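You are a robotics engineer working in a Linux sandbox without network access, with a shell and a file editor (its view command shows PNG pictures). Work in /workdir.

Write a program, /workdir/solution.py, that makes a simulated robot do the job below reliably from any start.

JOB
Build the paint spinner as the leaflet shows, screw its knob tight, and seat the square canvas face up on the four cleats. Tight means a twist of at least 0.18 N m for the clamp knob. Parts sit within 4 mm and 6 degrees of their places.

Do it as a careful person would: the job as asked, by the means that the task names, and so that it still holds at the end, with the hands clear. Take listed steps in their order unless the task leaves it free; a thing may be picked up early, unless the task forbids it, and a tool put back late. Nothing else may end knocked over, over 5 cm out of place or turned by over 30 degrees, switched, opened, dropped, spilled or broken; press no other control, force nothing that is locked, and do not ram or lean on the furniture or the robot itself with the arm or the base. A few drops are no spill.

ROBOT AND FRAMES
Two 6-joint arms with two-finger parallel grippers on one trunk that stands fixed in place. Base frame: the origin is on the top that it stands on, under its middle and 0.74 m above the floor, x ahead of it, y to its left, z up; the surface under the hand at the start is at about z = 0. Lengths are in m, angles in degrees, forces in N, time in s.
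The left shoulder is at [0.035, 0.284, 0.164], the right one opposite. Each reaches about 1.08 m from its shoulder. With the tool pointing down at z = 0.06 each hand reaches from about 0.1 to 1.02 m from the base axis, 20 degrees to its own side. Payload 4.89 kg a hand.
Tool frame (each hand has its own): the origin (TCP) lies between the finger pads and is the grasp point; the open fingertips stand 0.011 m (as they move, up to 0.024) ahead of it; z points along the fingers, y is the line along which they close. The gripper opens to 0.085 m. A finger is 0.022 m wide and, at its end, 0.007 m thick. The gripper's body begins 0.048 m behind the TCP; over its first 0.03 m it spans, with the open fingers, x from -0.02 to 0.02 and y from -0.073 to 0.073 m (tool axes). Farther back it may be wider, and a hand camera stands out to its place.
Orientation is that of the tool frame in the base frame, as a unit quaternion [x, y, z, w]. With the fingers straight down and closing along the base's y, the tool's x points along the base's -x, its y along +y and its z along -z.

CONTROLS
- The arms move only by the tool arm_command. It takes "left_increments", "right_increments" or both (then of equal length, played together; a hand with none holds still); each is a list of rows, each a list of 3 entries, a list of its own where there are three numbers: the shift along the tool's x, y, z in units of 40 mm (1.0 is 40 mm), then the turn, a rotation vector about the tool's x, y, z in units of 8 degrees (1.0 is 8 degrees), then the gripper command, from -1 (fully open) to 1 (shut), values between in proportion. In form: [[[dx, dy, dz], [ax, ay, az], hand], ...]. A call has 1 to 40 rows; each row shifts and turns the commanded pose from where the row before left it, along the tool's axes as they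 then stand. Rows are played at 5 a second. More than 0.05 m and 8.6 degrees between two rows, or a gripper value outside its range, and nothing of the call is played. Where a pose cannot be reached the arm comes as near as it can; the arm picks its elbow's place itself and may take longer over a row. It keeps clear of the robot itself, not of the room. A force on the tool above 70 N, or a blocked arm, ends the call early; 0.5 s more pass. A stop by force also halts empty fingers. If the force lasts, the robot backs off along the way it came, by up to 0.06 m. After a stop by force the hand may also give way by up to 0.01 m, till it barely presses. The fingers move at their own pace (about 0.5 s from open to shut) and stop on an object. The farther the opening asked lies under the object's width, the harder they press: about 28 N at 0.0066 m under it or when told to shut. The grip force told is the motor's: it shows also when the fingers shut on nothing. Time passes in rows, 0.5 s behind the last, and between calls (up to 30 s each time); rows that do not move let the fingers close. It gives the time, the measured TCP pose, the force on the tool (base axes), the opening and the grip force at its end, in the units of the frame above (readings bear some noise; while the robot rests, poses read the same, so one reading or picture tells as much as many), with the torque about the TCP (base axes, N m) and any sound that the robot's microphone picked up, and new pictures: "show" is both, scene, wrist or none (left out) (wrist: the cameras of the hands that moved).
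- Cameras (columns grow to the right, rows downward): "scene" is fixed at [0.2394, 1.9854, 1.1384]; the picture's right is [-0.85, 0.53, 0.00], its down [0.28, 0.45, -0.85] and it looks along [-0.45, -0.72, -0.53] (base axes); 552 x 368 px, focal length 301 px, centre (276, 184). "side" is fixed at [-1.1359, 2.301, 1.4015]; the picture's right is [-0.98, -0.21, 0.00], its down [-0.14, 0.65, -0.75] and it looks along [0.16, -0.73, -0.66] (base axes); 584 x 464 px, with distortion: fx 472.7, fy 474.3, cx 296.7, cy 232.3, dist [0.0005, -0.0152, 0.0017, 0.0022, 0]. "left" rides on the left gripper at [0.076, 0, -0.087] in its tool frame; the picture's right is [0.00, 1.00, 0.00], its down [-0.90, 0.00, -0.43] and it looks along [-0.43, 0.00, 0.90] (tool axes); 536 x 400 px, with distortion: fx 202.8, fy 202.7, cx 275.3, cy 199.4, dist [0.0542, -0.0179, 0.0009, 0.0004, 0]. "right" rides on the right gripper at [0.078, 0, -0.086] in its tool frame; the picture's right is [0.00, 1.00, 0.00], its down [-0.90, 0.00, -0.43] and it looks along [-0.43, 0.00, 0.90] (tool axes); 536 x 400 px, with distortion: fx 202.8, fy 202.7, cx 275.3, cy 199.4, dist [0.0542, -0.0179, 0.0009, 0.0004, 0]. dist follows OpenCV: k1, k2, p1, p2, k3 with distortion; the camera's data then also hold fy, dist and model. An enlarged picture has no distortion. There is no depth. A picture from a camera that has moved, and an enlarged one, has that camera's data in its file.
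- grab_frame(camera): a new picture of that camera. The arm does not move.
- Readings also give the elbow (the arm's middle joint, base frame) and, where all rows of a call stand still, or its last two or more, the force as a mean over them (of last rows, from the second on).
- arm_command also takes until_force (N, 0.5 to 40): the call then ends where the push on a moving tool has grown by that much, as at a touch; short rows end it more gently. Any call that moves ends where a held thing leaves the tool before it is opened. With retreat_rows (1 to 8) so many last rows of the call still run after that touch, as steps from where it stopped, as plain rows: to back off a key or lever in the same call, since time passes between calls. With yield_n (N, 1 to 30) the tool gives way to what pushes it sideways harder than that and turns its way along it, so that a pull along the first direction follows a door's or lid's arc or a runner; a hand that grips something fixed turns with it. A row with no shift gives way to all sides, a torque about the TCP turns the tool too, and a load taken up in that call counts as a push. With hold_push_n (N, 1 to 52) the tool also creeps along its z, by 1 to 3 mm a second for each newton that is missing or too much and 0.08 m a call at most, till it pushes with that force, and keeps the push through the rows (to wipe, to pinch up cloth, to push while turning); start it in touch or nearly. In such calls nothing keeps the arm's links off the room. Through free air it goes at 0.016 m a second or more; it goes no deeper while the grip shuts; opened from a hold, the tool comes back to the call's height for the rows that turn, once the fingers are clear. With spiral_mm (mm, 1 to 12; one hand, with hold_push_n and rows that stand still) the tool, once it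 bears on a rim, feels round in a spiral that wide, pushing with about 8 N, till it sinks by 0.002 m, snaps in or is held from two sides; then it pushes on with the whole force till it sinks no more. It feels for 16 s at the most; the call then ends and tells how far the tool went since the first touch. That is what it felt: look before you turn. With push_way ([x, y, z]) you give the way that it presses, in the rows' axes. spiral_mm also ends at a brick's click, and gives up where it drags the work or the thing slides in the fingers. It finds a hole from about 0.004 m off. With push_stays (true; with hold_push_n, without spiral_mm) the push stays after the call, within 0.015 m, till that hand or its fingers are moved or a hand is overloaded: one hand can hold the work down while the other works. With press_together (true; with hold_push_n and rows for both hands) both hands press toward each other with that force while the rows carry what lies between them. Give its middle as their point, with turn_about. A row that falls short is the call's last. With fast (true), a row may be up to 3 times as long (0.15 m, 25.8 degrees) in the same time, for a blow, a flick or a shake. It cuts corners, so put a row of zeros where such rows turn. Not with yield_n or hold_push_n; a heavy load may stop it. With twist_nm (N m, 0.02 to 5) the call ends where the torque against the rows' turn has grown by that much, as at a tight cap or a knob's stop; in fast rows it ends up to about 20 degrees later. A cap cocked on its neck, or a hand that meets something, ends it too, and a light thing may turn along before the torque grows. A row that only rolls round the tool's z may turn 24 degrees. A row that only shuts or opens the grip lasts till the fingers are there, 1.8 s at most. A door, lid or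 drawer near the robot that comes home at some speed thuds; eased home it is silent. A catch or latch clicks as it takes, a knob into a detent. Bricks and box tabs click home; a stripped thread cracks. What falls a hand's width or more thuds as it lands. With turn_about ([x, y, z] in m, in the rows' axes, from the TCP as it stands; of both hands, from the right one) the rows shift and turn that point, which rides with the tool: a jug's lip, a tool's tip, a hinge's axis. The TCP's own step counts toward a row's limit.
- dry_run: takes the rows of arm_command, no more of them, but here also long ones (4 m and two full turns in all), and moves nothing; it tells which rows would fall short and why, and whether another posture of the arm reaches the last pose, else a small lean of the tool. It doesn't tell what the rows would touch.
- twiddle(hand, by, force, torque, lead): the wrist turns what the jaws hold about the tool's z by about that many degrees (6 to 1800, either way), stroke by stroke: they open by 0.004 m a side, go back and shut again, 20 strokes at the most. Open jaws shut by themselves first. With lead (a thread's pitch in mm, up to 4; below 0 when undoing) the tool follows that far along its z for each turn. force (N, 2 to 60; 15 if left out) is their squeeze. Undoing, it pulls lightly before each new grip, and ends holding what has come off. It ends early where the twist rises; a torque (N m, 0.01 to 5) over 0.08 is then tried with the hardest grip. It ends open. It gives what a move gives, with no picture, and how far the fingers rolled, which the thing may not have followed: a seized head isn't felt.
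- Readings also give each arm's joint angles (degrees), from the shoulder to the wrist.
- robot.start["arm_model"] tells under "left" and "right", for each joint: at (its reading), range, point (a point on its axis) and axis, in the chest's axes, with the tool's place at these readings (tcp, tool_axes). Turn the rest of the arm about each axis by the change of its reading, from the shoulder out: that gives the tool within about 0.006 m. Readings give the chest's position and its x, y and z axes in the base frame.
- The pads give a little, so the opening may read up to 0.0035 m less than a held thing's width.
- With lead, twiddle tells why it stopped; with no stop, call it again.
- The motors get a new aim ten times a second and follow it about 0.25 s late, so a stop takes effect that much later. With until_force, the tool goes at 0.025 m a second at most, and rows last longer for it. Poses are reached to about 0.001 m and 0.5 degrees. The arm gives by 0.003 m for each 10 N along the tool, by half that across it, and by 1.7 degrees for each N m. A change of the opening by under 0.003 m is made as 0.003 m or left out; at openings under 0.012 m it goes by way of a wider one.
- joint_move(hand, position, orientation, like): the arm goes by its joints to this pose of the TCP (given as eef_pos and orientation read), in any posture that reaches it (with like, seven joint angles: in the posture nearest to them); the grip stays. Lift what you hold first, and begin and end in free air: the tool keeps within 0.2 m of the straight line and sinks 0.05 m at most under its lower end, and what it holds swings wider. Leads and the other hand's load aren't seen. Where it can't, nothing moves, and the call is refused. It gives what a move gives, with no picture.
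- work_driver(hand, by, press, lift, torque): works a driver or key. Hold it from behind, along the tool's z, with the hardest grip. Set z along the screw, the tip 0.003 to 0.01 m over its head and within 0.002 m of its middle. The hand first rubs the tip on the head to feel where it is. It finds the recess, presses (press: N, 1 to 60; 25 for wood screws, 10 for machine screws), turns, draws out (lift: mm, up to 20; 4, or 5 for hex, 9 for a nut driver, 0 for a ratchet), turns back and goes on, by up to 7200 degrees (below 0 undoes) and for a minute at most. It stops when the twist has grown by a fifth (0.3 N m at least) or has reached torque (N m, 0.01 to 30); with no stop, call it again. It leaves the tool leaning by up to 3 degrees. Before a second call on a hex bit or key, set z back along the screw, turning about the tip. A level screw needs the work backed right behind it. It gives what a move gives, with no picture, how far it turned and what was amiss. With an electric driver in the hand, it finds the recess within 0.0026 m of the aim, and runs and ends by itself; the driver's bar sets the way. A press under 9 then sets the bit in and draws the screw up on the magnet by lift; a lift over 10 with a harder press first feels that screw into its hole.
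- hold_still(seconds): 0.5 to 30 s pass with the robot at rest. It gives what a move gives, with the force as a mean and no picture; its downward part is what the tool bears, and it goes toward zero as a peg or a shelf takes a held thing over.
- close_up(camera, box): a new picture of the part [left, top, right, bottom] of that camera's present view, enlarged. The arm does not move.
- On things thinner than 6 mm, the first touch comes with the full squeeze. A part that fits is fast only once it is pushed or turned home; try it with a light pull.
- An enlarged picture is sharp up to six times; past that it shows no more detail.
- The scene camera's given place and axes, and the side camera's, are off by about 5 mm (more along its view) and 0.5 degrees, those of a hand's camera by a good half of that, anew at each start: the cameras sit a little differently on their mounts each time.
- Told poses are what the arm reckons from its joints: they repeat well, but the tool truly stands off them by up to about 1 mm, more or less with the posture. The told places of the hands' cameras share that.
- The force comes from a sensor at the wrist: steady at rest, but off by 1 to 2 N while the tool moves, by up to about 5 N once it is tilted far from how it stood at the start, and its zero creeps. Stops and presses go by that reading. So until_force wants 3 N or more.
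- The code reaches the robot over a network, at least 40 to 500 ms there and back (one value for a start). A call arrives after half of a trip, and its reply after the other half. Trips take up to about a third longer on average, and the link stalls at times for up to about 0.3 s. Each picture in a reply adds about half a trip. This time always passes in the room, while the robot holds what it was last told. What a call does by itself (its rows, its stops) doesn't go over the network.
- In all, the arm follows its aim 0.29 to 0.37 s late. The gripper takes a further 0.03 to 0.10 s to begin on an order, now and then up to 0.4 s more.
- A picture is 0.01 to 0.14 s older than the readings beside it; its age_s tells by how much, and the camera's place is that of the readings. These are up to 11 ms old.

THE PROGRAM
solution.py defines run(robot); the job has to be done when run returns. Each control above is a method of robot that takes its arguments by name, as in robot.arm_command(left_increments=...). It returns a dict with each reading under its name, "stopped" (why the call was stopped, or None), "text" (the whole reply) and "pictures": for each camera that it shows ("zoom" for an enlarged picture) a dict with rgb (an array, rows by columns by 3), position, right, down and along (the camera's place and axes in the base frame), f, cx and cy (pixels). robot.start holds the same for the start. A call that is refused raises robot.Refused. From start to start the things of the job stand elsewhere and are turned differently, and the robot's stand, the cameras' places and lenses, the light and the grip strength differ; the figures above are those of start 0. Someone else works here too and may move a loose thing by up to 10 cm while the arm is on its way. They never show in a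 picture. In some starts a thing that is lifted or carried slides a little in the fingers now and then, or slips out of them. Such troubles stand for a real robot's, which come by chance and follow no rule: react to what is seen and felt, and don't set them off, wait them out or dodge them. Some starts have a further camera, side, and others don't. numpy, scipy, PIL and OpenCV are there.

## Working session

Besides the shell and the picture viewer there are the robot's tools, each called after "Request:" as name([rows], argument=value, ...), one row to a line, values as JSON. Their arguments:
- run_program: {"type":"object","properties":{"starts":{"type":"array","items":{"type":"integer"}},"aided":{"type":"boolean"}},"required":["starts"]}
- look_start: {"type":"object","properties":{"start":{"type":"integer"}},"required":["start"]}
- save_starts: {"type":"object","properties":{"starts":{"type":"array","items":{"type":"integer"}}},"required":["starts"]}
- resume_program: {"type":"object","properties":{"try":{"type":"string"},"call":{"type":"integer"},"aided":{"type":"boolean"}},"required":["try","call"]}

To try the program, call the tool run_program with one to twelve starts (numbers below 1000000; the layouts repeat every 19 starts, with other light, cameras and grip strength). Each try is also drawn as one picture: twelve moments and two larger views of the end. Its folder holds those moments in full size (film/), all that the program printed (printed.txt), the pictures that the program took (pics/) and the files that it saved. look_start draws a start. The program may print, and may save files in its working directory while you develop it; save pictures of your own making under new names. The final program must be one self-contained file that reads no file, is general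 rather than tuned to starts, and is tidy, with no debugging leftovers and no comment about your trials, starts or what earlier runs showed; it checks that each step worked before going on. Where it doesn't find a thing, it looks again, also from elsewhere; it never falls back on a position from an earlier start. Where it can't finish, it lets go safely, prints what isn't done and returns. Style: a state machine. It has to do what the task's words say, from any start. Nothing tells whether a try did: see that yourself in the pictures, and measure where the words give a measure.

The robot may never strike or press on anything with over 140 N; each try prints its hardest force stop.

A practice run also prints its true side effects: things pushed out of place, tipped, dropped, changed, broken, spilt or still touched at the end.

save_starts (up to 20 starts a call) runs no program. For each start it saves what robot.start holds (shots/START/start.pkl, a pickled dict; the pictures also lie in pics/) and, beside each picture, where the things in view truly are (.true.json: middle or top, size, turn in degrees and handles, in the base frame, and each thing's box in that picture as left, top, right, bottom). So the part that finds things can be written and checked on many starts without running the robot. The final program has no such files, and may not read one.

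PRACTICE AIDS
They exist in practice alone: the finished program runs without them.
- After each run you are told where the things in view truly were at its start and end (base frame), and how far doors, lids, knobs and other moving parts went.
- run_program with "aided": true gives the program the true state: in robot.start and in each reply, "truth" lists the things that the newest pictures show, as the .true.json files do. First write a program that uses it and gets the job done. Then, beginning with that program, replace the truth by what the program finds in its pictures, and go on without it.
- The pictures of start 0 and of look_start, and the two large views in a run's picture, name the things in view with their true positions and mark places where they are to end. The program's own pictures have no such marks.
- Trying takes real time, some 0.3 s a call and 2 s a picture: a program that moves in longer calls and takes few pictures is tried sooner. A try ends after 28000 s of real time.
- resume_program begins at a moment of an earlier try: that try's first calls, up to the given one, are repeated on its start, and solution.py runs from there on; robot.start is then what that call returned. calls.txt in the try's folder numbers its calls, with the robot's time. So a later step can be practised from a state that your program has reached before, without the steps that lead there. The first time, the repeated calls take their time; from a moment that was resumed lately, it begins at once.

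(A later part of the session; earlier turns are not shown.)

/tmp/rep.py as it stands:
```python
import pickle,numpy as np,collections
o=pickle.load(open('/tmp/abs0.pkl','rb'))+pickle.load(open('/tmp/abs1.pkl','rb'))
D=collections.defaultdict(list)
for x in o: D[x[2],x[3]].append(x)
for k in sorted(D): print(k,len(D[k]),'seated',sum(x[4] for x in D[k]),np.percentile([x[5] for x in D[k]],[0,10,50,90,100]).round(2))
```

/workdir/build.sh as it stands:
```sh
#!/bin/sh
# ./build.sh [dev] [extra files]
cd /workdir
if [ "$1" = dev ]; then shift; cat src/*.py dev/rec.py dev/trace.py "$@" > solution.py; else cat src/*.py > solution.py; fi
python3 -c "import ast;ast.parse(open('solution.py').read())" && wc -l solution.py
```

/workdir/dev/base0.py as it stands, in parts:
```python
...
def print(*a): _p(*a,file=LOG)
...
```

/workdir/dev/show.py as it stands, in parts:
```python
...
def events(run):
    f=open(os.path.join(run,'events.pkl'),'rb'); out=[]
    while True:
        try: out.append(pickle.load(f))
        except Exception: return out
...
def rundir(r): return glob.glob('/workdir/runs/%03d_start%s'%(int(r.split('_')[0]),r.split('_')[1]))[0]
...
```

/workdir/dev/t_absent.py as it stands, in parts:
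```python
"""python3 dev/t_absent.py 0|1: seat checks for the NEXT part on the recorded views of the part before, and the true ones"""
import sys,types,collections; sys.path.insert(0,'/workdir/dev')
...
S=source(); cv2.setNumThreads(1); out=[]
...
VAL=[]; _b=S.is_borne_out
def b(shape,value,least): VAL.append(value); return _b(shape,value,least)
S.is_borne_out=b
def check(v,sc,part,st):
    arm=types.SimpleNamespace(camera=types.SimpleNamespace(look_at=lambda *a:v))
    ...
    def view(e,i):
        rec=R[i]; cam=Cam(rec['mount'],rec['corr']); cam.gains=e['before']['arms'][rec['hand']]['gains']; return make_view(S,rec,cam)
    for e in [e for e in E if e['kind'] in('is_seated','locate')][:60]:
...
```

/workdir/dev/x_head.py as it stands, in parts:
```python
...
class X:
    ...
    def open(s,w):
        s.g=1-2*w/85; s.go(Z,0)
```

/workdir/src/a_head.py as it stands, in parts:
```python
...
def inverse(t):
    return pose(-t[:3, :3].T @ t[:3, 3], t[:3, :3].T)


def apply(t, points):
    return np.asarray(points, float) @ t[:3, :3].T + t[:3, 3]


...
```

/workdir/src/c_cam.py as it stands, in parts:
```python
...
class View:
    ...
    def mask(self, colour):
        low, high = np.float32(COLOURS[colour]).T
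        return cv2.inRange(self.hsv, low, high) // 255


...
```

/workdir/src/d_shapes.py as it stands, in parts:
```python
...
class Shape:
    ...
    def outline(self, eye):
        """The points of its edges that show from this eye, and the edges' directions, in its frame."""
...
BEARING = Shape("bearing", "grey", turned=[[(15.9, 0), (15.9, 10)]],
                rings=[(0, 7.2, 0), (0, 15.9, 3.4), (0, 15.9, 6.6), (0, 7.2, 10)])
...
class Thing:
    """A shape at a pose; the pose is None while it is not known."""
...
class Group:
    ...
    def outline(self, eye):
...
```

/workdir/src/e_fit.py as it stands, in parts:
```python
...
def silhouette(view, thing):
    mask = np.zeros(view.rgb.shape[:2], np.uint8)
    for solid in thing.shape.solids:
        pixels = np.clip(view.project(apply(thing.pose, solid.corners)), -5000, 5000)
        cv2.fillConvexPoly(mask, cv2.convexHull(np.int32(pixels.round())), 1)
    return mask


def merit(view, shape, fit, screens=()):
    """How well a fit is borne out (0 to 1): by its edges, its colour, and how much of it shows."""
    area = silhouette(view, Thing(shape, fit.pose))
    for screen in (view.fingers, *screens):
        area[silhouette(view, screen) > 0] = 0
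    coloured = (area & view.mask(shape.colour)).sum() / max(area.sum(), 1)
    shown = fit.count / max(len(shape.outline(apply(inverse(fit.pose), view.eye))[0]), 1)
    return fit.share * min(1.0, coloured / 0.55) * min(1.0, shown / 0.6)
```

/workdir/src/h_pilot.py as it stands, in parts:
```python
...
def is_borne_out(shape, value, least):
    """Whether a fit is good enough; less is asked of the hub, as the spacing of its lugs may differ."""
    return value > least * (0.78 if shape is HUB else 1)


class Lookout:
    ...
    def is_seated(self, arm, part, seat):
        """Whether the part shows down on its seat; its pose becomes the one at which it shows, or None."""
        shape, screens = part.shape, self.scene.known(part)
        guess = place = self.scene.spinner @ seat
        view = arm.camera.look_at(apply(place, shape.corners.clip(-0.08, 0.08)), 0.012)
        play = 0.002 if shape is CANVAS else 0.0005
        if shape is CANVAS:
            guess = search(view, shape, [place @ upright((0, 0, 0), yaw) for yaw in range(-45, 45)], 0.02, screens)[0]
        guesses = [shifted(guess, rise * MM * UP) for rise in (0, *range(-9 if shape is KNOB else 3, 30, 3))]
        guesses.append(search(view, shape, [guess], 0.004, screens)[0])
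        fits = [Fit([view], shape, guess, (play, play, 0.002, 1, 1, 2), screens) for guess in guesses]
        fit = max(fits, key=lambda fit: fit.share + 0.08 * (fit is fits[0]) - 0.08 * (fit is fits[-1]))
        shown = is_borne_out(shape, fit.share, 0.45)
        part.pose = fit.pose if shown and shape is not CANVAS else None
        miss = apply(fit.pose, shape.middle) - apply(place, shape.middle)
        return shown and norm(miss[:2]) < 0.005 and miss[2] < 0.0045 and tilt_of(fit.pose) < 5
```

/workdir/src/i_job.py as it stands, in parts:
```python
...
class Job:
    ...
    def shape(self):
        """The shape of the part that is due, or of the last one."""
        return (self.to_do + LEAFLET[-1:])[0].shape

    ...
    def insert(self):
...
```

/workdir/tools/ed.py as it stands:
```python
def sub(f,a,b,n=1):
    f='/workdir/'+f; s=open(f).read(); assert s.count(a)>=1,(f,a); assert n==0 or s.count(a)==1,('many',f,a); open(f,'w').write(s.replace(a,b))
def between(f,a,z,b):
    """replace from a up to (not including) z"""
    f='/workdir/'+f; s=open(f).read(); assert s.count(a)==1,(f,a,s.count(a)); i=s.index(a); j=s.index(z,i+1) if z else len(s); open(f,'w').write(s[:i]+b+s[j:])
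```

```bash
cd /workdir && export OMP_NUM_THREADS=1 OPENBLAS_NUM_THREADS=1 && PYTHONPATH=tools python3 - <<'EOF'
from ed import sub
sub('src/e_fit.py','''def merit(view, shape, fit, screens=()):
    """How well a fit is borne out (0 to 1): by its edges, its colour, and how much of it shows."""
    area = silhouette(view, Thing(shape, fit.pose))
    for screen in (view.fingers, *screens):
        area[silhouette(view, screen) > 0] = 0
    coloured = (area & view.mask(shape.colour)).sum() / max(area.sum(), 1)
    shown = fit.count / max(len(shape.outline(apply(inverse(fit.pose), view.eye))[0]), 1)
    return fit.share * min(1.0, coloured / 0.55) * min(1.0, shown / 0.6)
''','''def colour_match(view, shape, place, screens=()):
    """How far the view has the shape's colour where the shape would show (0 to 1)."""
    area = silhouette(view, Thing(shape, place))
    for screen in (view.fingers, *screens):
        area[silhouette(view, screen) > 0] = 0
    return min(1.0, (area & view.mask(shape.colour)).sum() / max(area.sum(), 1) / 0.55)


def merit(view, shape, fit, screens=()):
    """How well a fit is borne out (0 to 1): by its edges, its colour, and how much of it shows."""
    shown = fit.count / max(len(shape.outline(apply(inverse(fit.pose), view.eye))[0]), 1)
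    return fit.share * colour_match(view, shape, fit.pose, screens) * min(1.0, shown / 0.6)
''')
sub('src/h_pilot.py','''        shown = is_borne_out(shape, fit.share, 0.45)
''','''        least = 0.62 if shape is BEARING else 0.45      # the foot's collar has much the same edges as the bearing
        shown = is_borne_out(shape, fit.share * colour_match(view, shape, fit.pose), least)
''')
sub('dev/t_absent.py',"e['before']['arms'][rec['hand']]['gains']","e['before']['arms'][rec['hand']].get('gains',np.ones(3))")
EOF
time (python3 dev/t_absent.py 0 & python3 dev/t_absent.py 1; wait); python3 /tmp/rep.py
```

```text
('bearing', 'absent') 77 seated 0 [0.03 0.09 0.12 0.27 0.56]
('bearing', 'was False') 1 seated 0 [0.07 0.07 0.07 0.07 0.07]
('bearing', 'was True') 78 seated 77 [0.13 0.83 0.88 0.92 0.95]
('canvas', 'was False') 8 seated 0 [0.01 0.02 0.04 0.31 0.76]
('canvas', 'was True') 149 seated 148 [0.39 0.83 0.89 0.94 0.96]
('cleat', 'was False') 59 seated 0 [0.   0.   0.   0.   0.09]
('cleat', 'was True') 648 seated 648 [0.72 0.78 0.82 0.87 0.96]
('hub', 'absent') 78 seated 0 [0. 0. 0. 0. 0.]
('hub', 'was False') 2 seated 1 [0.   0.04 0.22 0.39 0.43]
('hub', 'was True') 78 seated 78 [0.43 0.73 0.77 0.79 0.82]
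('knob', 'absent') 77 seated 0 [0.01 0.02 0.03 0.05 0.09]
('knob', 'was True') 152 seated 152 [0.7  0.74 0.79 0.83 0.87]
('lower arm', 'absent') 78 seated 0 [0.   0.01 0.02 0.05 0.15]
('lower arm', 'was False') 5 seated 0 [0.   0.   0.01 0.03 0.04]
('lower arm', 'was True') 78 seated 78 [0.68 0.71 0.77 0.85 0.88]
('upper arm', 'absent') 78 seated 0 [0.   0.   0.   0.   0.01]
('upper arm', 'was False') 7 seated 0 [0. 0. 0. 0. 0.]
('upper arm', 'was True') 78 seated 78 [0.63 0.68 0.77 0.83 0.87]
('washer', 'absent') 78 seated 0 [0.05 0.06 0.07 0.1  0.28]
('washer', 'was False') 2 seated 0 [0.08 0.09 0.13 0.16 0.17]
('washer', 'was True') 77 seated 77 [0.73 0.77 0.8  0.85 0.88]
real	2m59.738s
user	5m45.517s
sys	0m3.517s
```

```bash
cd /workdir && export OMP_NUM_THREADS=1 OPENBLAS_NUM_THREADS=1 && python3 - <<'EOF'
import pickle
o=pickle.load(open('/tmp/abs0.pkl','rb'))+pickle.load(open('/tmp/abs1.pkl','rb'))
for x in o:
    if x[2]=='bearing' and (x[3]=='absent' and x[5]>0.3 or x[3]=='was True' and x[5]<0.78): print(x)
    if x[2]=='canvas' and (x[3]=='was True' and x[5]<0.77 or x[3]=='was False' and x[5]>0.3): print(x)
EOF
```

```text
('069_start49', 25, 'bearing', 'absent', False, np.float64(0.4124199577732698))
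('069_start49', 135, 'canvas', 'was True', False, np.float64(0.3925924514795194))
('071_start66', 22, 'bearing', 'absent', False, 0.3668649436817958)
('071_start68', 22, 'bearing', 'absent', False, 0.5557705511416938)
('054_start42', 22, 'bearing', 'absent', False, np.float64(0.3236805646826601))
('064_start19', 0, 'canvas', 'was False', False, 0.7633173922669672)
('/090_start1', 31, 'bearing', 'absent', False, 0.3330873336433151)
('92_start114', 22, 'bearing', 'was True', False, np.float64(0.1294360106605989))
```

```bash
cd /workdir && export OMP_NUM_THREADS=1 OPENBLAS_NUM_THREADS=1 && python3 dev/show.py 69_49:25,135 71_68:22 71_66:22 4x400; python3 - <<'EOF'
import sys; sys.path.insert(0,'/workdir/dev')
from show import *
for r in ('69_49','71_68','71_66'):
    E=events(rundir(r)); print(r,[a.get('gains') for a in E[-1]['before']['arms'].values()])
EOF
```

```text
69_49 [None, None]
71_68 [None, None]
71_66 [None, None]
```

View /tmp/m.png

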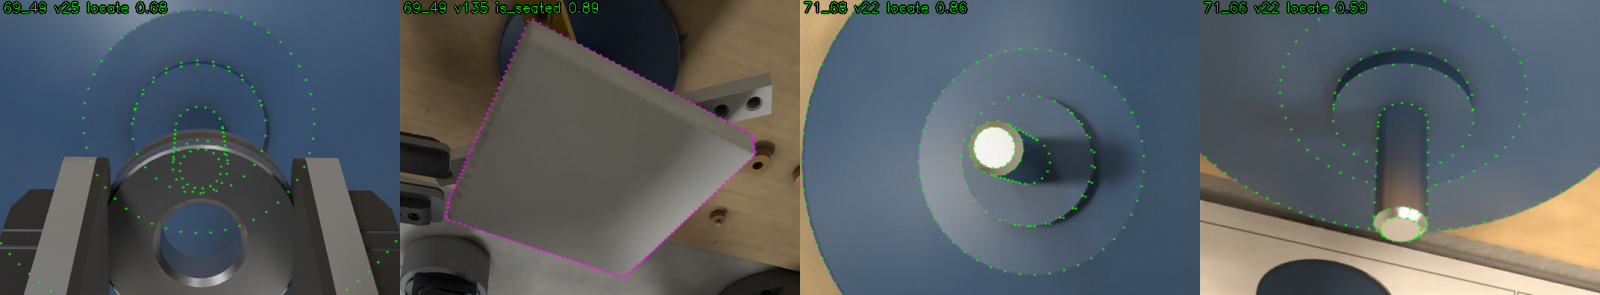

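```bash
cd /workdir && export OMP_NUM_THREADS=1 OPENBLAS_NUM_THREADS=1 && PYTHONPATH=tools python3 - <<'EOF'
from ed import sub
sub('src/e_fit.py','''def colour_match(view, shape, place, screens=()):
    """How far the view has the shape's colour where the shape would show (0 to 1)."""
    area = silhouette(view, Thing(shape, place))
    for screen in (view.fingers, *screens):
        area[silhouette(view, screen) > 0] = 0
    return min(1.0, (area & view.mask(shape.colour)).sum() / max(area.sum(), 1) / 0.55)


def merit(view, shape, fit, screens=()):
    """How well a fit is borne out (0 to 1): by its edges, its colour, and how much of it shows."""
    shown = fit.count / max(len(shape.outline(apply(inverse(fit.pose), view.eye))[0]), 1)
    return fit.share * colour_match(view, shape, fit.pose, screens) * min(1.0, shown / 0.6)
''','''def merit(view, shape, fit, screens=()):
    """How well a fit is borne out (0 to 1): by its edges, its colour, and how much of it shows."""
    area = silhouette(view, Thing(shape, fit.pose))
    for screen in (view.fingers, *screens):
        area[silhouette(view, screen) > 0] = 0
    coloured = (area & view.mask(shape.colour)).sum() / max(area.sum(), 1)
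    shown = fit.count / max(len(shape.outline(apply(inverse(fit.pose), view.eye))[0]), 1)
    return fit.share * min(1.0, coloured / 0.55) * min(1.0, shown / 0.6)
''')
sub('src/h_pilot.py','''        least = 0.62 if shape is BEARING else 0.45      # the foot's collar has much the same edges as the bearing
        shown = is_borne_out(shape, fit.share * colour_match(view, shape, fit.pose), least)
''','''        if shape is BEARING:        # the bare foot's collar has much the same edges
            shown = merit(view, shape, fit) > 0.65
        else:
            shown = is_borne_out(shape, fit.share, 0.45)
''')
s=open('dev/t_absent.py').read()
s=s.replace("S.is_borne_out=b\n","S.is_borne_out=b; _m=S.merit\ndef m(*a): VAL.append(_m(*a)); return VAL[-1]\nS.merit=m\n")
open('dev/t_absent.py','w').write(s)
EOF
time (python3 dev/t_absent.py 0 & python3 dev/t_absent.py 1; wait); python3 /tmp/rep.py
```

```text
('bearing', 'absent') 77 seated 0 [0.03 0.09 0.12 0.27 0.56]
('bearing', 'was False') 1 seated 0 [0.07 0.07 0.07 0.07 0.07]
('bearing', 'was True') 78 seated 77 [0.13 0.83 0.88 0.92 0.95]
('canvas', 'was False') 8 seated 0 [0.07 0.09 0.17 0.45 0.76]
('canvas', 'was True') 149 seated 149 [0.77 0.83 0.89 0.94 0.96]
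('cleat', 'was False') 59 seated 0 [0.02 0.03 0.07 0.14 0.17]
('cleat', 'was True') 648 seated 648 [0.72 0.78 0.82 0.87 0.96]
('hub', 'absent') 78 seated 0 [0.03 0.06 0.08 0.16 0.19]
('hub', 'was False') 2 seated 1 [0.07 0.1  0.25 0.4  0.43]
('hub', 'was True') 78 seated 78 [0.43 0.73 0.77 0.79 0.82]
('knob', 'absent') 77 seated 0 [0.08 0.12 0.17 0.25 0.26]
('knob', 'was True') 152 seated 152 [0.7  0.74 0.79 0.83 0.87]
('lower arm', 'absent') 78 seated 0 [0.05 0.07 0.15 0.27 0.31]
('lower arm', 'was False') 5 seated 0 [0.05 0.05 0.07 0.09 0.09]
('lower arm', 'was True') 78 seated 78 [0.68 0.71 0.77 0.85 0.88]
('upper arm', 'absent') 78 seated 0 [0.01 0.03 0.05 0.07 0.16]
('upper arm', 'was False') 7 seated 0 [0.03 0.04 0.06 0.11 0.15]
('upper arm', 'was True') 78 seated 78 [0.63 0.68 0.77 0.83 0.87]
('washer', 'absent') 78 seated 0 [0.05 0.06 0.07 0.1  0.28]
('washer', 'was False') 2 seated 0 [0.08 0.09 0.13 0.16 0.17]
('washer', 'was True') 77 seated 77 [0.73 0.77 0.8  0.85 0.88]
real	2m54.340s
user	5m33.183s
sys	0m2.179s
```

```bash
cd /workdir
./build.sh dev
```

```text
2754 solution.py
```

Request:
run_program(starts=[124,125,126,127,128,129,130,131,132,133,134,135])

```text
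start 124: the program ran to its end; ended at 957 s after 382 calls; force stops 0; side effects: none; picture: runs/100_start124/film.png
truly, at the start (base frame, m): spinner foot middle [0.416, -0.014, 0.037], turned 122.0 degrees; spinner hub middle [0.192, 0.343, 0.039], turned 116.0 degrees; lower arm middle [0.337, 0.341, 0.015], turned -103.0 degrees; upper arm middle [0.437, 0.332, 0.015], turned -105.0 degrees; canvas cleat middle [0.383, -0.17, 0.033], turned -154.0 degrees; canvas cleat middle [0.498, -0.258, 0.033], turned 177.0 degrees; square canvas middle [0.44, -0.235, 0.085], turned -90.0 degrees; spinner leaflet middle [0.63, 0.015, 0.133], turned -90.0 degrees; spinner board middle [0.355, 0.015, 0.017], turned -90.0 degrees; mailer leaflet middle [0.624, 0.535, 0.133], turned -90.0 degrees
truly, at the end (base frame, m): spinner foot middle [0.416, -0.014, 0.037], turned 122.0 degrees; thrust bearing middle [0.416, -0.014, 0.038], turned -66.0 degrees; spinner hub middle [0.416, -0.014, 0.073], turned 46.0 degrees; lower arm middle [0.415, -0.014, 0.081], turned -133.0 degrees; upper arm middle [0.416, -0.014, 0.081], turned -43.0 degrees; canvas cleat middle [0.365, 0.033, 0.1], turned -105.0 degrees; canvas cleat middle [0.467, -0.061, 0.1], turned 91.0 degrees; square canvas middle [0.417, -0.014, 0.122], turned 92.0 degrees
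The spinner is built, its knob is tight and the canvas is seated.

start 125: the program ran to its end; ended at 898 s after 374 calls; force stops 0; side effects: none; picture: runs/100_start125/film.png
truly, at the start (base frame, m): spinner foot middle [0.302, -0.07, 0.037], turned -147.0 degrees; thrust bearing middle [0.13, -0.2, 0.011], turned -139.0 degrees; spinner hub middle [0.21, 0.264, 0.039], turned -56.0 degrees; lower arm middle [0.294, 0.302, 0.015], turned 96.0 degrees; upper arm middle [0.367, 0.173, 0.015], turned 96.0 degrees; brass washer middle [0.192, -0.252, 0.019], turned -90.0 degrees; canvas cleat middle [0.271, -0.195, 0.033], turned -74.0 degrees; canvas cleat middle [0.314, -0.319, 0.033], turned 25.0 degrees; canvas cleat middle [0.447, -0.367, 0.033], turned 141.0 degrees; square canvas middle [0.387, -0.321, 0.085], turned -90.0 degrees; spinner leaflet middle [0.58, -0.085, 0.133], turned -90.0 degrees; mailer leaflet middle [0.574, 0.435, 0.133], turned -90.0 degrees; spinner board middle [0.301, -0.072, 0.017], turned -90.0 degrees
truly, at the end (base frame, m): spinner foot middle [0.302, -0.07, 0.037], turned -147.0 degrees; thrust bearing middle [0.302, -0.069, 0.038], turned 176.0 degrees; spinner hub middle [0.302, -0.069, 0.073], turned -145.0 degrees; lower arm middle [0.302, -0.07, 0.081], turned 126.0 degrees; upper arm middle [0.301, -0.07, 0.081], turned -144.0 degrees; canvas cleat middle [0.342, -0.126, 0.1], turned 57.0 degrees; square canvas middle [0.301, -0.07, 0.122], turned -9.0 degrees
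The spinner is built, its knob is tight and the canvas is seated.

start 126: the program ran to its end; ended at 892 s after 381 calls; force stops 0; side effects: none; picture: runs/100_start126/film.png
truly, at the start (base frame, m): spinner foot middle [0.382, 0.072, 0.037], turned -180.0 degrees; spinner hub middle [0.244, 0.365, 0.039], turned -49.0 degrees; lower arm middle [0.332, 0.303, 0.015], turned -95.0 degrees; upper arm middle [0.436, 0.329, 0.015], turned -92.0 degrees; square canvas middle [0.431, -0.263, 0.085], turned -89.0 degrees; clamp knob middle [0.264, -0.371, 0.017], turned -124.0 degrees; mailer leaflet middle [0.624, 0.485, 0.133], turned -90.0 degrees; spinner leaflet middle [0.629, -0.037, 0.133], turned -89.0 degrees
truly, at the end (base frame, m): spinner foot middle [0.382, 0.072, 0.037], turned -180.0 degrees; thrust bearing middle [0.381, 0.072, 0.038], turned -65.0 degrees; spinner hub middle [0.382, 0.072, 0.073], turned 45.0 degrees; lower arm middle [0.382, 0.072, 0.081], turned -45.0 degrees; upper arm middle [0.382, 0.072, 0.081], turned 46.0 degrees; canvas cleat middle [0.43, 0.122, 0.1], turned 135.0 degrees; square canvas middle [0.381, 0.073, 0.122], turned -180.0 degrees
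APPROACH: the bearing is not where it was
The spinner is built, its knob is tight and the canvas is seated.

start 127: the program ran to its end; ended at 868 s after 371 calls; force stops 0; side effects: none; picture: runs/100_start127/film.png
truly, at the start (base frame, m): spinner foot middle [0.37, 0.095, 0.037], turned 82.0 degrees; thrust bearing middle [0.248, 0.383, 0.014], turned -134.0 degrees; spinner hub middle [0.111, 0.154, 0.03], turned -112.0 degrees; lower arm middle [0.345, 0.33, 0.015], turned -90.0 degrees; upper arm middle [0.405, 0.33, 0.015], turned -90.0 degrees; canvas cleat middle [0.334, -0.032, 0.033], turned -96.0 degrees; canvas cleat middle [0.379, -0.225, 0.033], turned 96.0 degrees; canvas cleat middle [0.486, -0.275, 0.033], turned 173.0 degrees; canvas cleat middle [0.412, -0.309, 0.033], turned -94.0 degrees; square canvas middle [0.44, -0.185, 0.085], turned -90.0 degrees; spinner leaflet middle [0.635, 0.05, 0.133], turned -89.0 degrees; mailer leaflet middle [0.624, 0.585, 0.133], turned -90.0 degrees; spinner board middle [0.355, 0.065, 0.017], turned -90.0 degrees
truly, at the end (base frame, m): spinner foot middle [0.37, 0.095, 0.037], turned 82.0 degrees; thrust bearing middle [0.37, 0.094, 0.038], turned -94.0 degrees; spinner hub middle [0.37, 0.095, 0.073], turned -56.0 degrees; lower arm middle [0.37, 0.095, 0.081], turned -56.0 degrees; upper arm middle [0.37, 0.095, 0.081], turned 35.0 degrees; canvas cleat middle [0.313, 0.055, 0.1], turned -123.0 degrees; canvas cleat middle [0.409, 0.038, 0.1], turned 131.0 degrees; canvas cleat middle [0.427, 0.135, 0.1], turned -78.0 degrees; canvas cleat middle [0.331, 0.153, 0.1], turned 12.0 degrees; square canvas middle [0.37, 0.095, 0.122], turned -11.0 degrees
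APPROACH: the lower arm lies otherwise than it seemed to
The spinner is built, its knob is tight and the canvas is seated.

start 128: the program ran to its end; ended at 1922 s after 794 calls; force stops 0; side effects: sp cleat1 on the floor; picture: runs/100_start128/film.png
truly, at the start (base frame, m): spinner foot middle [0.331, -0.058, 0.037], turned 144.0 degrees; spinner hub middle [0.209, 0.27, 0.039], turned -144.0 degrees; lower arm middle [0.34, 0.265, 0.015], turned -81.0 degrees; upper arm middle [0.483, 0.248, 0.015], turned -94.0 degrees; canvas cleat middle [0.476, 0.074, 0.033], turned -109.0 degrees; canvas cleat middle [0.478, -0.295, 0.033], turned -16.0 degrees; square canvas middle [0.44, -0.285, 0.085], turned -90.0 degrees; spinner leaflet middle [0.634, -0.029, 0.133], turned -90.0 degrees; mailer leaflet middle [0.624, 0.485, 0.133], turned -90.0 degrees
truly, at the end (base frame, m): spinner foot middle [0.331, -0.058, 0.037], turned 144.0 degrees; spinner hub middle [0.331, -0.058, 0.073], turned 164.0 degrees; lower arm middle [0.331, -0.058, 0.081], turned -15.0 degrees; upper arm middle [0.331, -0.058, 0.081], turned -105.0 degrees; canvas cleat middle [0.458, -0.047, 0.021], turned -81.0 degrees; canvas cleat middle [0.447, 0.037, 0.021], turned 5.0 degrees; canvas cleat middle [0.461, -0.074, 0.028], turned -34.0 degrees; square canvas middle [0.333, -0.061, 0.102], turned -150.0 degrees
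CARRY: a pose is out of reach
CARRY: joint_move was refused: it found no way there; nothing moved
INSERT: the spinner has moved or turned
CHECK: the canvas does not sit in its place
HOIST: there is no room for both hands at the canvas
HOIST: there is no room for both hands at the canvas
HOIST: there is no room for both hands at the canvas
HOIST: there is no room for both hands at the canvas
HOIST: there is no room for both hands at the canvas
HOIST: there is no room for both hands at the canvas
HOIST: there is no room for both hands at the canvas
HOIST: there is no room for both hands at the canvas
Not done: seat the canvas

start 129: the program ran to its end; ended at 893 s after 382 calls; force stops 0; side effects: none; picture: runs/100_start129/film.png
truly, at the start (base frame, m): spinner foot middle [0.303, 0.042, 0.037], turned -73.0 degrees; spinner hub middle [0.228, 0.419, 0.039], turned -85.0 degrees; lower arm middle [0.295, 0.33, 0.015], turned -90.0 degrees; upper arm middle [0.337, 0.319, 0.015], turned -88.0 degrees; canvas cleat middle [0.436, 0.026, 0.033], turned 60.0 degrees; canvas cleat middle [0.343, -0.291, 0.033], turned 179.0 degrees; canvas cleat middle [0.329, -0.208, 0.033], turned -169.0 degrees; square canvas middle [0.39, -0.185, 0.085], turned -90.0 degrees; mailer leaflet middle [0.574, 0.585, 0.133], turned -90.0 degrees; spinner leaflet middle [0.58, 0.065, 0.133], turned -90.0 degrees; spinner board middle [0.305, 0.065, 0.017], turned -90.0 degrees
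truly, at the end (base frame, m): spinner foot middle [0.303, 0.042, 0.037], turned -73.0 degrees; thrust bearing middle [0.303, 0.042, 0.038], turned 99.0 degrees; spinner hub middle [0.303, 0.043, 0.073], turned -143.0 degrees; lower arm middle [0.303, 0.042, 0.081], turned -53.0 degrees; upper arm middle [0.303, 0.042, 0.081], turned -142.0 degrees; canvas cleat middle [0.261, 0.098, 0.1], turned 29.0 degrees; canvas cleat middle [0.248, 0.0, 0.1], turned 173.0 degrees; square canvas middle [0.302, 0.043, 0.122], turned 173.0 degrees
APPROACH: the cleat is not where it was
The spinner is built, its knob is tight and the canvas is seated.

start 130: the program ran to its end; ended at 1198 s after 490 calls; force stops 0; side effects: none; picture: runs/100_start130/film.png
truly, at the start (base frame, m): spinner foot middle [0.325, -0.009, 0.037], turned 101.0 degrees; spinner hub middle [0.213, 0.374, 0.039], turned -114.0 degrees; lower arm middle [0.345, 0.28, 0.015], turned -90.0 degrees; upper arm middle [0.439, 0.299, 0.015], turned -63.0 degrees; canvas cleat middle [0.402, -0.204, 0.033], turned 96.0 degrees; canvas cleat middle [0.481, -0.295, 0.033], turned 21.0 degrees; canvas cleat middle [0.388, -0.308, 0.033], turned -63.0 degrees; canvas cleat middle [0.335, -0.372, 0.033], turned 39.0 degrees; square canvas middle [0.44, -0.235, 0.085], turned -90.0 degrees; clamp knob middle [0.083, -0.09, 0.008], turned -152.0 degrees; spinner leaflet middle [0.637, 0.017, 0.133], turned -90.0 degrees; spinner board middle [0.355, 0.015, 0.017], turned -90.0 degrees
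truly, at the end (base frame, m): spinner foot middle [0.325, -0.009, 0.037], turned 101.0 degrees; thrust bearing middle [0.326, -0.009, 0.038], turned -90.0 degrees; spinner hub middle [0.325, -0.008, 0.073], turned 3.0 degrees; lower arm middle [0.325, -0.008, 0.081], turned 4.0 degrees; upper arm middle [0.325, -0.009, 0.081], turned -86.0 degrees; canvas cleat middle [0.394, -0.004, 0.1], turned 13.0 degrees; canvas cleat middle [0.331, -0.077, 0.1], turned 7.0 degrees; square canvas middle [0.326, -0.008, 0.122], turned 139.0 degrees; clamp knob middle [0.325, -0.008, 0.099], turned -171.0 degrees
APPROACH: a pose is out of reach
INSERT: the canvas did not go onto its seat
SET_ASIDE: the canvas slipped out of the fingers
AUDIT: a pose is out of reach
The spinner is built, its knob is tight and the canvas is seated.

start 131: the program ran to its end; ended at 1054 s after 409 calls; force stops 0; side effects: none; picture: runs/100_start131/film.png
truly, at the start (base frame, m): spinner foot middle [0.438, -0.061, 0.037], turned -91.0 degrees; thrust bearing middle [0.261, 0.078, 0.014], turned 11.0 degrees; spinner hub middle [0.15, 0.237, 0.027], turned -125.0 degrees; lower arm middle [0.345, 0.23, 0.015], turned -90.0 degrees; upper arm middle [0.448, 0.257, 0.015], turned -99.0 degrees; brass washer middle [0.245, -0.215, 0.019], turned -90.0 degrees; canvas cleat middle [0.378, 0.075, 0.033], turned -31.0 degrees; canvas cleat middle [0.368, -0.477, 0.012], turned -162.0 degrees; canvas cleat middle [0.492, -0.357, 0.033], turned -172.0 degrees; canvas cleat middle [0.497, -0.267, 0.033], turned 95.0 degrees; square canvas middle [0.44, -0.285, 0.085], turned -90.0 degrees; clamp knob middle [0.298, -0.032, 0.017], turned -155.0 degrees; spinner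 leaflet middle [0.637, -0.071, 0.133], turned -91.0 degrees; mailer leaflet middle [0.624, 0.485, 0.133], turned -90.0 degrees; spinner board middle [0.355, -0.035, 0.017], turned -90.0 degrees
truly, at the end (base frame, m): spinner foot middle [0.438, -0.061, 0.037], turned -91.0 degrees; thrust bearing middle [0.439, -0.061, 0.038], turned -151.0 degrees; spinner hub middle [0.438, -0.061, 0.073], turned -131.0 degrees; lower arm middle [0.438, -0.061, 0.081], turned -40.0 degrees; upper arm middle [0.438, -0.061, 0.081], turned 49.0 degrees; brass washer middle [0.438, -0.061, 0.089], turned -70.0 degrees; canvas cleat middle [0.386, -0.016, 0.1], turned -60.0 degrees; canvas cleat middle [0.393, -0.113, 0.1], turned -66.0 degrees; canvas cleat middle [0.492, -0.105, 0.1], turned -163.0 degrees; square canvas middle [0.439, -0.06, 0.122], turned 95.0 degrees; clamp knob middle [0.438, -0.061, 0.099], turned 42.0 degrees
APPROACH: the hub lies otherwise than it seemed to
APPROACH: the cleat is not where it was
AUDIT: a pose is out of reach
The spinner is built, its knob is tight and the canvas is seated.

start 132: the program ran to its end; ended at 927 s after 393 calls; force stops 0; side effects: none; picture: runs/100_start132/film.png
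truly, at the start (base frame, m): spinner foot middle [0.321, -0.091, 0.037], turned 13.0 degrees; spinner hub middle [0.26, 0.135, 0.039], turned -27.0 degrees; lower arm middle [0.32, 0.297, 0.015], turned -126.0 degrees; upper arm middle [0.449, 0.286, 0.015], turned 101.0 degrees; canvas cleat middle [0.482, -0.088, 0.033], turned -36.0 degrees; canvas cleat middle [0.432, -0.394, 0.033], turned -89.0 degrees; canvas cleat middle [0.485, -0.349, 0.033], turned 27.0 degrees; canvas cleat middle [0.385, -0.421, 0.033], turned -61.0 degrees; square canvas middle [0.44, -0.285, 0.085], turned -90.0 degrees; spinner leaflet middle [0.63, -0.035, 0.133], turned -90.0 degrees; spinner board middle [0.355, -0.035, 0.017], turned -90.0 degrees
truly, at the end (base frame, m): spinner foot middle [0.321, -0.091, 0.037], turned 13.0 degrees; thrust bearing middle [0.322, -0.091, 0.038], turned -176.0 degrees; spinner hub middle [0.321, -0.09, 0.073], turned -64.0 degrees; lower arm middle [0.321, -0.091, 0.081], turned -63.0 degrees; upper arm middle [0.321, -0.091, 0.081], turned -153.0 degrees; canvas cleat middle [0.383, -0.06, 0.1], turned 69.0 degrees; canvas cleat middle [0.29, -0.029, 0.1], turned 49.0 degrees; canvas cleat middle [0.353, -0.153, 0.1], turned -18.0 degrees; square canvas middle [0.32, -0.091, 0.122], turned -18.0 degrees
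APPROACH: the upper arm is not where it was
APPROACH: there is no free way to the spinner for both hands
The spinner is built, its knob is tight and the canvas is seated.

start 133: the program ran to its end; ended at 999 s after 416 calls; force stops 0; side effects: none; picture: runs/100_start133/film.png
truly, at the start (base frame, m): spinner foot middle [0.404, -0.049, 0.037], turned 136.0 degrees; spinner hub middle [0.239, 0.3, 0.039], turned 38.0 degrees; lower arm middle [0.484, 0.207, 0.015], turned -96.0 degrees; upper arm middle [0.405, 0.23, 0.015], turned -90.0 degrees; canvas cleat middle [0.491, -0.198, 0.033], turned 113.0 degrees; canvas cleat middle [0.381, -0.429, 0.033], turned 125.0 degrees; canvas cleat middle [0.302, -0.416, 0.021], turned 157.0 degrees; canvas cleat middle [0.387, -0.306, 0.033], turned -112.0 degrees; square canvas middle [0.44, -0.285, 0.085], turned -90.0 degrees; spinner leaflet middle [0.63, -0.035, 0.133], turned -90.0 degrees; spinner board middle [0.355, -0.035, 0.017], turned -90.0 degrees; mailer leaflet middle [0.624, 0.485, 0.133], turned -90.0 degrees
truly, at the end (base frame, m): spinner foot middle [0.404, -0.049, 0.037], turned 136.0 degrees; thrust bearing middle [0.404, -0.049, 0.038], turned 21.0 degrees; spinner hub middle [0.404, -0.049, 0.073], turned 65.0 degrees; lower arm middle [0.404, -0.049, 0.081], turned -24.0 degrees; upper arm middle [0.404, -0.049, 0.081], turned -114.0 degrees; canvas cleat middle [0.341, -0.021, 0.1], turned -167.0 degrees; canvas cleat middle [0.468, -0.077, 0.1], turned -123.0 degrees; square canvas middle [0.405, -0.049, 0.122], turned 21.0 degrees
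GRASP: the cleat slipped out of the fingers
The spinner is built, its knob is tight and the canvas is seated.

start 134: the program ran to its end; ended at 1033 s after 399 calls; force stops 0; side effects: none; picture: runs/100_start134/film.png
truly, at the start (base frame, m): spinner foot middle [0.379, -0.049, 0.037], turned 91.0 degrees; thrust bearing middle [0.308, -0.15, 0.014], turned 74.0 degrees; spinner hub middle [0.207, -0.002, 0.039], turned -85.0 degrees; lower arm middle [0.344, 0.205, 0.015], turned 91.0 degrees; upper arm middle [0.429, 0.235, 0.015], turned -105.0 degrees; canvas cleat middle [0.401, -0.191, 0.033], turned 167.0 degrees; canvas cleat middle [0.318, -0.419, 0.033], turned -146.0 degrees; canvas cleat middle [0.457, -0.387, 0.033], turned 89.0 degrees; canvas cleat middle [0.403, -0.261, 0.033], turned 82.0 degrees; square canvas middle [0.44, -0.285, 0.085], turned -90.0 degrees; spinner leaflet middle [0.633, -0.065, 0.133], turned -90.0 degrees; spinner board middle [0.355, -0.035, 0.017], turned -90.0 degrees; mailer leaflet middle [0.624, 0.485, 0.133], turned -90.0 degrees
truly, at the end (base frame, m): spinner foot middle [0.379, -0.049, 0.037], turned 92.0 degrees; thrust bearing middle [0.379, -0.049, 0.038], turned 68.0 degrees; spinner hub middle [0.379, -0.049, 0.073], turned 143.0 degrees; lower arm middle [0.379, -0.049, 0.081], turned 143.0 degrees; upper arm middle [0.379, -0.049, 0.081], turned -126.0 degrees; canvas cleat middle [0.323, -0.008, 0.1], turned -124.0 degrees; canvas cleat middle [0.435, -0.091, 0.1], turned -65.0 degrees; canvas cleat middle [0.339, -0.106, 0.1], turned 44.0 degrees; square canvas middle [0.379, -0.05, 0.122], turned 99.0 degrees
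The spinner is built, its knob is tight and the canvas is seated.

start 135: the program ran to its end; ended at 881 s after 398 calls; force stops 0; side effects: none; picture: runs/100_start135/film.png
truly, at the start (base frame, m): spinner foot middle [0.37, 0.057, 0.037], turned 77.0 degrees; spinner hub middle [0.2, 0.135, 0.039], turned -60.0 degrees; lower arm middle [0.321, 0.392, 0.015], turned -89.0 degrees; upper arm middle [0.417, 0.415, 0.015], turned -72.0 degrees; canvas cleat middle [0.325, -0.105, 0.034], turned -90.0 degrees; canvas cleat middle [0.5, -0.167, 0.033], turned 87.0 degrees; canvas cleat middle [0.424, -0.307, 0.033], turned -85.0 degrees; canvas cleat middle [0.399, -0.229, 0.033], turned 13.0 degrees; square canvas middle [0.44, -0.185, 0.085], turned -90.0 degrees; mailer leaflet middle [0.624, 0.585, 0.133], turned -90.0 degrees; spinner leaflet middle [0.63, 0.065, 0.133], turned -90.0 degrees; spinner board middle [0.355, 0.065, 0.017], turned -90.0 degrees
truly, at the end (base frame, m): spinner foot middle [0.37, 0.057, 0.037], turned 77.0 degrees; thrust bearing middle [0.37, 0.056, 0.038], turned -164.0 degrees; spinner hub middle [0.37, 0.056, 0.073], turned -52.0 degrees; lower arm middle [0.37, 0.056, 0.081], turned -52.0 degrees; upper arm middle [0.37, 0.056, 0.081], turned 39.0 degrees; canvas cleat middle [0.423, 0.099, 0.1], turned 103.0 degrees; square canvas middle [0.368, 0.055, 0.122], turned 174.0 degrees
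APPROACH: the bearing is not where it was
APPROACH: the washer lies otherwise than it seemed to
INSERT: the cleat did not go onto its seat
The spinner is built, its knob is tight and the canvas is seated.
```

```bash
cd /workdir
sed -n '/PLAN canvas/,$p' runs/100_start128/log.txt | cut -c1-260 | head -90
```

```text
PLAN canvas #332 t779 cpu34
    plan left  cost 1.4+8.0 lean 0/90 w 17 [ 51.  43.  57. 100.  90. 142.] [  56.   11.  145.   66. -104.   90.]
APPROACH canvas #332 t779 cpu34
    locate v94 sh 0.66  hub [331.6 -57.4  72.8] t0 y3 
    inspect v95 sh 0.98 True canvas [ 439.5 -284.6   84.5] t90 y-90 
GRASP canvas #338 t796 cpu35
  #341 arm_com left {'until_force': 5} [0.439, -0.27, 0.1644] F [0.1, 0.6, 0.3] w 0.0363  
  #343 arm_com left {'until_force': 12} [0.4398, -0.2699, 0.2136] F [-0.1, 0.9, -1.9] w 0.0167  
CARRY canvas #343 t808 cpu35
  #345 joint_m left {'hand': 'left'} [0.3259, -0.149, 0.3152] F [-1.0, 2.4, -3.2] w 0.0167  
  #346 arm_com left {} [0.2819, -0.1355, 0.4075] F [-1.6, 2.4, -4.2] w 0.0167 stopped in row 13 (left hand): the arm was blocked (forearm on something outside); the commanded pose is now the measured one ['left hand out of reach, approached as far as the arm c
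  #347 arm_com left {} [0.2797, -0.121, 0.3847] F [-1.4, 2.6, -4.1] w 0.0167 stopped in row 3 (left hand): the arm was blocked (forearm on something outside); the commanded pose is now the measured one ['left hand out of reach, approached as far as the arm can
TROUBLE carry a pose is out of reach
RECOVER canvas #347 t823 cpu35
  #348 hold_st right {'seconds': 1.0} [0.3631, -0.4131, 0.5252] F [0.4, -0.4, -0.3] w 0.0372  ['the left forearm leant on something, up to 9 N', 'hardest press of base, trunk or arm so far: 69 N', 'stops so far: 2']
CARRY canvas #348 t825 cpu35
  #349 arm_com right {} [0.2771, -0.3719, 0.6586] F [0.5, -0.7, -0.6] w 0.0372  ['the left forearm leant on something, up to 8 N', 'hardest press of base, trunk or arm so far: 69 N', 'stops so far: 2']
  #350 arm_com left {} [0.307, -0.0834, 0.2132] F [-1.0, 1.7, -3.3] w 0.0167  ['the left forearm leant on something, up to 7 N', 'hardest press of base, trunk or arm so far: 69 N', 'stops so far: 2']
  #351 arm_com left {} [0.3057, -0.0831, 0.2128] F [-1.1, 1.7, -3.3] w 0.0167  ['hardest press of base, trunk or arm so far: 69 N', 'stops so far: 2']
TROUBLE carry joint_move was refused: it found no way there; nothing moved
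RECOVER canvas #351 t833 cpu36
  #352 hold_st right {'seconds': 1.0} [0.2774, -0.3719, 0.6585] F [0.4, -0.7, -0.5] w 0.0372  ['hardest press of base, trunk or arm so far: 69 N', 'stops so far: 2']
CARRY canvas #352 t835 cpu36
  #353 arm_com left {} [0.3059, -0.0832, 0.2116] F [-0.9, 1.6, -3.0] w 0.0167  ['hardest press of base, trunk or arm so far: 69 N', 'stops so far: 2']
  #354 joint_m left {'hand': 'left'} [0.2926, -0.1227, 0.206] F [-0.7, 1.9, -3.0] w 0.0167  ['hardest press of base, trunk or arm so far: 69 N', 'stops so far: 2']
  #355 arm_com left {} [0.262, -0.0161, 0.1627] F [-1.3, 1.9, -4.5] w 0.0167  ['hardest press of base, trunk or arm so far: 69 N', 'stops so far: 2']
  #356 arm_com right {} [0.3131, -0.0889, 0.3286] F [-0.9, -0.6, 1.5] w 0.0372  ['hardest press of base, trunk or arm so far: 69 N', 'stops so far: 2']
INSERT canvas #356 t848 cpu37
    locate v96 sh 0.65 EXC hub [331.4 -57.1  72.8] t0 y75 
TROUBLE insert the spinner has moved or turned
RECOVER canvas #357 t848 cpu38
  #358 hold_st right {'seconds': 1.0} [0.3132, -0.089, 0.3291] F [-0.8, -0.5, 1.1] w 0.0372  ['hardest press of base, trunk or arm so far: 69 N', 'stops so far: 2']
SET_ASIDE canvas #358 t852 cpu38
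  #359 arm_com right {} [0.3637, -0.4149, 0.5254] F [0.8, -0.6, 0.1] w 0.0372  ['hardest press of base, trunk or arm so far: 69 N', 'stops so far: 2']
  #360 arm_com left {} [0.2029, -0.2974, 0.4533] F [-0.7, 1.6, -2.2] w 0.0167  ['hardest press of base, trunk or arm so far: 69 N', 'stops so far: 2']
  #361 joint_m left {'hand': 'left'} [0.2348, -0.333, 0.3781] F [-0.7, 1.5, -1.6] w 0.0167  ['hardest press of base, trunk or arm so far: 69 N', 'stops so far: 2']
  #362 arm_com left {} [0.4381, -0.271, 0.2066] F [0.0, 0.8, -0.9] w 0.0167  ['hardest press of base, trunk or arm so far: 69 N', 'stops so far: 2']
  #363 arm_com left {} [0.4381, -0.271, 0.2062] F [0.0, 0.6, -0.9] w 0.0167  ['hardest press of base, trunk or arm so far: 69 N', 'stops so far: 2']
  #364 arm_com left {'until_force': 9, 'yield_n': 1.5} [0.4383, -0.2705, 0.1833] F [1.4, 1.0, -0.7] w 0.0167  ['hardest press of base, trunk or arm so far: 69 N', 'stops so far: 2']
  #365 arm_com left {'until_force': 4} [0.4385, -0.2704, 0.1645] F [0.9, 0.8, 1.3] w 0.0167 TOUCH ['hardest press of base, trunk or arm so far: 69 N', 'stops so far: 2']
  #366 arm_com left {} [0.4385, -0.2704, 0.1645] F [0.2, 0.6, 0.1] w 0.0273  ['hardest press of base, trunk or arm so far: 69 N', 'stops so far: 2']
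  #367 arm_com left {} [0.438, -0.2698, 0.2397] F [-0.1, 1.0, -1.1] w 0.0273  ['hardest press of base, trunk or arm so far: 69 N', 'stops so far: 2']
RECOVER canvas #367 t878 cpu39
PLAN canvas #367 t878 cpu39
    plan right  cost 0.2+7.8 lean 0/90 w 17 [ -0. -10. 126. 117.  90.  90.] [ -7.  27. 118.  55.  37.  90.]
APPROACH canvas #367 t878 cpu39
  #368 arm_com left {} [0.3037, -0.0342, 0.3295] F [0.0, 0.1, -1.1] w 0.0273  ['hardest press of base, trunk or arm so far: 69 N', 'stops so far: 2']
    locate v97 sh 0.41  hub [330.5 -58.5  72.8] t0 y75 
  #370 arm_com right {} [0.3641, -0.4146, 0.5252] F [0.7, -0.5, -0.5] w 0.0343  ['hardest press of base, trunk or arm so far: 69 N', 'stops so far: 2']
  #371 arm_com right {} [0.4377, -0.2877, 0.2143] F [0.4, -1.2, 0.2] w 0.0343  ['hardest press of base, trunk or arm so far: 69 N', 'stops so far: 2']
    inspect v98 sh 0.98 True canvas [ 439.4 -285.4   84.4] t90 y-90 
GRASP canvas #372 t892 cpu41
  #373 arm_com right {} [0.4396, -0.285, 0.2136] F [0.3, -1.2, 0.3] w 0.0343  ['hardest press of base, trunk or arm so far: 69 N', 'stops so far: 2']
  #374 arm_com right {} [0.4396, -0.2851, 0.2148] F [0.5, -0.9, 0.0] w 0.0343  ['hardest press of base, trunk or arm so far: 69 N', 'stops so far: 2']
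  #375 arm_com right {'until_force': 5} [0.4395, -0.2857, 0.1651] F [0.6, -0.9, 0.2] w 0.0341  ['hardest press of base, trunk or arm so far: 69 N', 'stops so far: 2']
  #376 arm_com right {} [0.4395, -0.2857, 0.1653] F [1.0, -1.1, 0.3] w 0.0172  ['hardest press of base, trunk or arm so far: 69 N', 'stops so far: 2']
  #377 arm_com right {'until_force': 12} [0.4394, -0.285, 0.2156] F [0.6, -0.5, -1.7] w 0.0167  ['hardest press of base, trunk or arm so far: 69 N', 'stops so far: 2']
CARRY canvas #377 t904 cpu41
  #378 arm_com right {} [0.3705, -0.1289, 0.1614] F [4.5, -4.1, 1.6] w 0.0167  ['hardest press of base, trunk or arm so far: 69 N', 'stops so far: 2']
  #379 arm_com left {} [0.3024, -0.0351, 0.3293] F [-0.2, 0.9, -1.0] w 0.0273  ['hardest press of base, trunk or arm so far: 69 N', 'stops so far: 2']
INSERT canvas #379 t913 cpu42
    locate v99 sh 0.64  hub [330.4 -58.2  72.8] t0 y75 
    gauge v100 sh 0.90  canvas [330.2 -59.6 161.2] t1 y-150 d [-0.9  0.1 -0.8] r [-0.3  0.5  0. ] w 16.7
  #382 arm_com right {} [0.3713, -0.1281, 0.135] F [4.0, -3.9, 1.7] w 0.0167  ['hardest press of base, trunk or arm so far: 69 N', 'stops so far: 2']
  #383 arm_com right {} [0.3713, -0.128, 0.1347] F [4.0, -4.1, 1.8] w 0.0167  ['hardest press of base, trunk or arm so far: 69 N', 'stops so far: 2']
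  #384 arm_com right {} [0.3713, -0.128, 0.1345] F [4.1, -3.7, 1.9] w 0.0167  ['hardest press of base, trunk or arm so far: 69 N', 'stops so far: 2']
  #385 arm_com right {} [0.3713, -0.128, 0.1345] F [4.1, -3.4, 1.7] w 0.0167  ['hardest press of base, trunk or arm so far: 69 N', 'stops so far: 2']
      feel [ 371.3 -128.   134.5] [ 4.18 -3.72  1.77]
  #386 arm_com right {} [0.3713, -0.1281, 0.1342] F [4.2, -3.9, 1.8] w 0.0167  ['hardest press of base, trunk or arm so far: 69 N', 'stops so far: 2']
      feel [ 371.3 -128.1  134.2] [ 4.18 -3.7   1.78]
  #387 arm_com right {} [0.3715, -0.1279, 0.133] F [4.6, -3.8, 2.2] w 0.0167  ['hardest press of base, trunk or arm so far: 69 N', 'stops so far: 2']
      feel [ 371.5 -127.9  133. ] [ 4.51 -3.78  2.  ]
  #388 arm_com right {} [0.3715, -0.1279, 0.1316] F [4.8, -3.7, 1.7] w 0.0167  ['hardest press of base, trunk or arm so far: 69 N', 'stops so far: 2']
      feel [ 371.5 -127.9  131.6] [ 4.87 -3.71  1.75]
  #389 arm_com right {} [0.3715, -0.1279, 0.1312] F [4.7, -3.6, 2.0] w 0.0167  ['hardest press of base, trunk or arm so far: 69 N', 'stops so far: 2']
      feel [ 371.5 -127.9  131.2] [ 4.91 -3.73  1.79]
  #390 arm_com right {} [0.3715, -0.1278, 0.1299] F [4.4, -3.6, 1.5] w 0.0167  ['hardest press of base, trunk or arm so far: 69 N', 'stops so far: 2']
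      feel [ 371.5 -127.8  129.9] [ 4.44 -3.78  1.65]
  #391 arm_com right {} [0.3716, -0.128, 0.1289] F [4.1, -3.5, 1.8] w 0.0167  ['hardest press of base, trunk or arm so far: 69 N', 'stops so far: 2']
      feel [ 371.6 -128.   128.9] [ 4.44 -3.5   1.79]
  #392 arm_com right {} [0.3715, -0.128, 0.1274] F [4.0, -3.6, 1.7] w 0.0167  ['hardest press of base, trunk or arm so far: 69 N', 'stops so far: 2']
      feel [ 371.5 -128.   127.4] [ 4.2  -3.37  1.55]
  #393 arm_com right {} [0.3715, -0.128, 0.1274] F [4.2, -3.3, 1.8] w 0.0167  ['hardest press of base, trunk or arm so far: 69 N', 'stops so far: 2']
      feel [ 371.5 -128.   127.4] [ 4.21 -3.34  1.61]
  #394 arm_com right {} [0.3717, -0.1278, 0.1263] F [4.5, -3.6, 1.5] w 0.0167  ['hardest press of base, trunk or arm so far: 69 N', 'stops so far: 2']
      feel [ 371.7 -127.8  126.3] [ 4.42 -3.47  1.57]
  #395 arm_com right {} [0.3718, -0.128, 0.1251] F [4.3, -3.8, 2.0] w 0.0167  ['hardest press of base, trunk or arm so far: 69 N', 'stops so far: 2']
      feel [ 371.8 -128.   125.1] [ 4.24 -3.69  1.98]
  #396 arm_com right {} [0.3719, -0.1278, 0.1237] F [4.2, -3.4, 2.0] w 0.0167  ['hardest press of base, trunk or arm so far: 69 N', 'stops so far: 2']
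      feel [ 371.9 -127.8  123.7] [ 4.2  -3.58  1.88]
```

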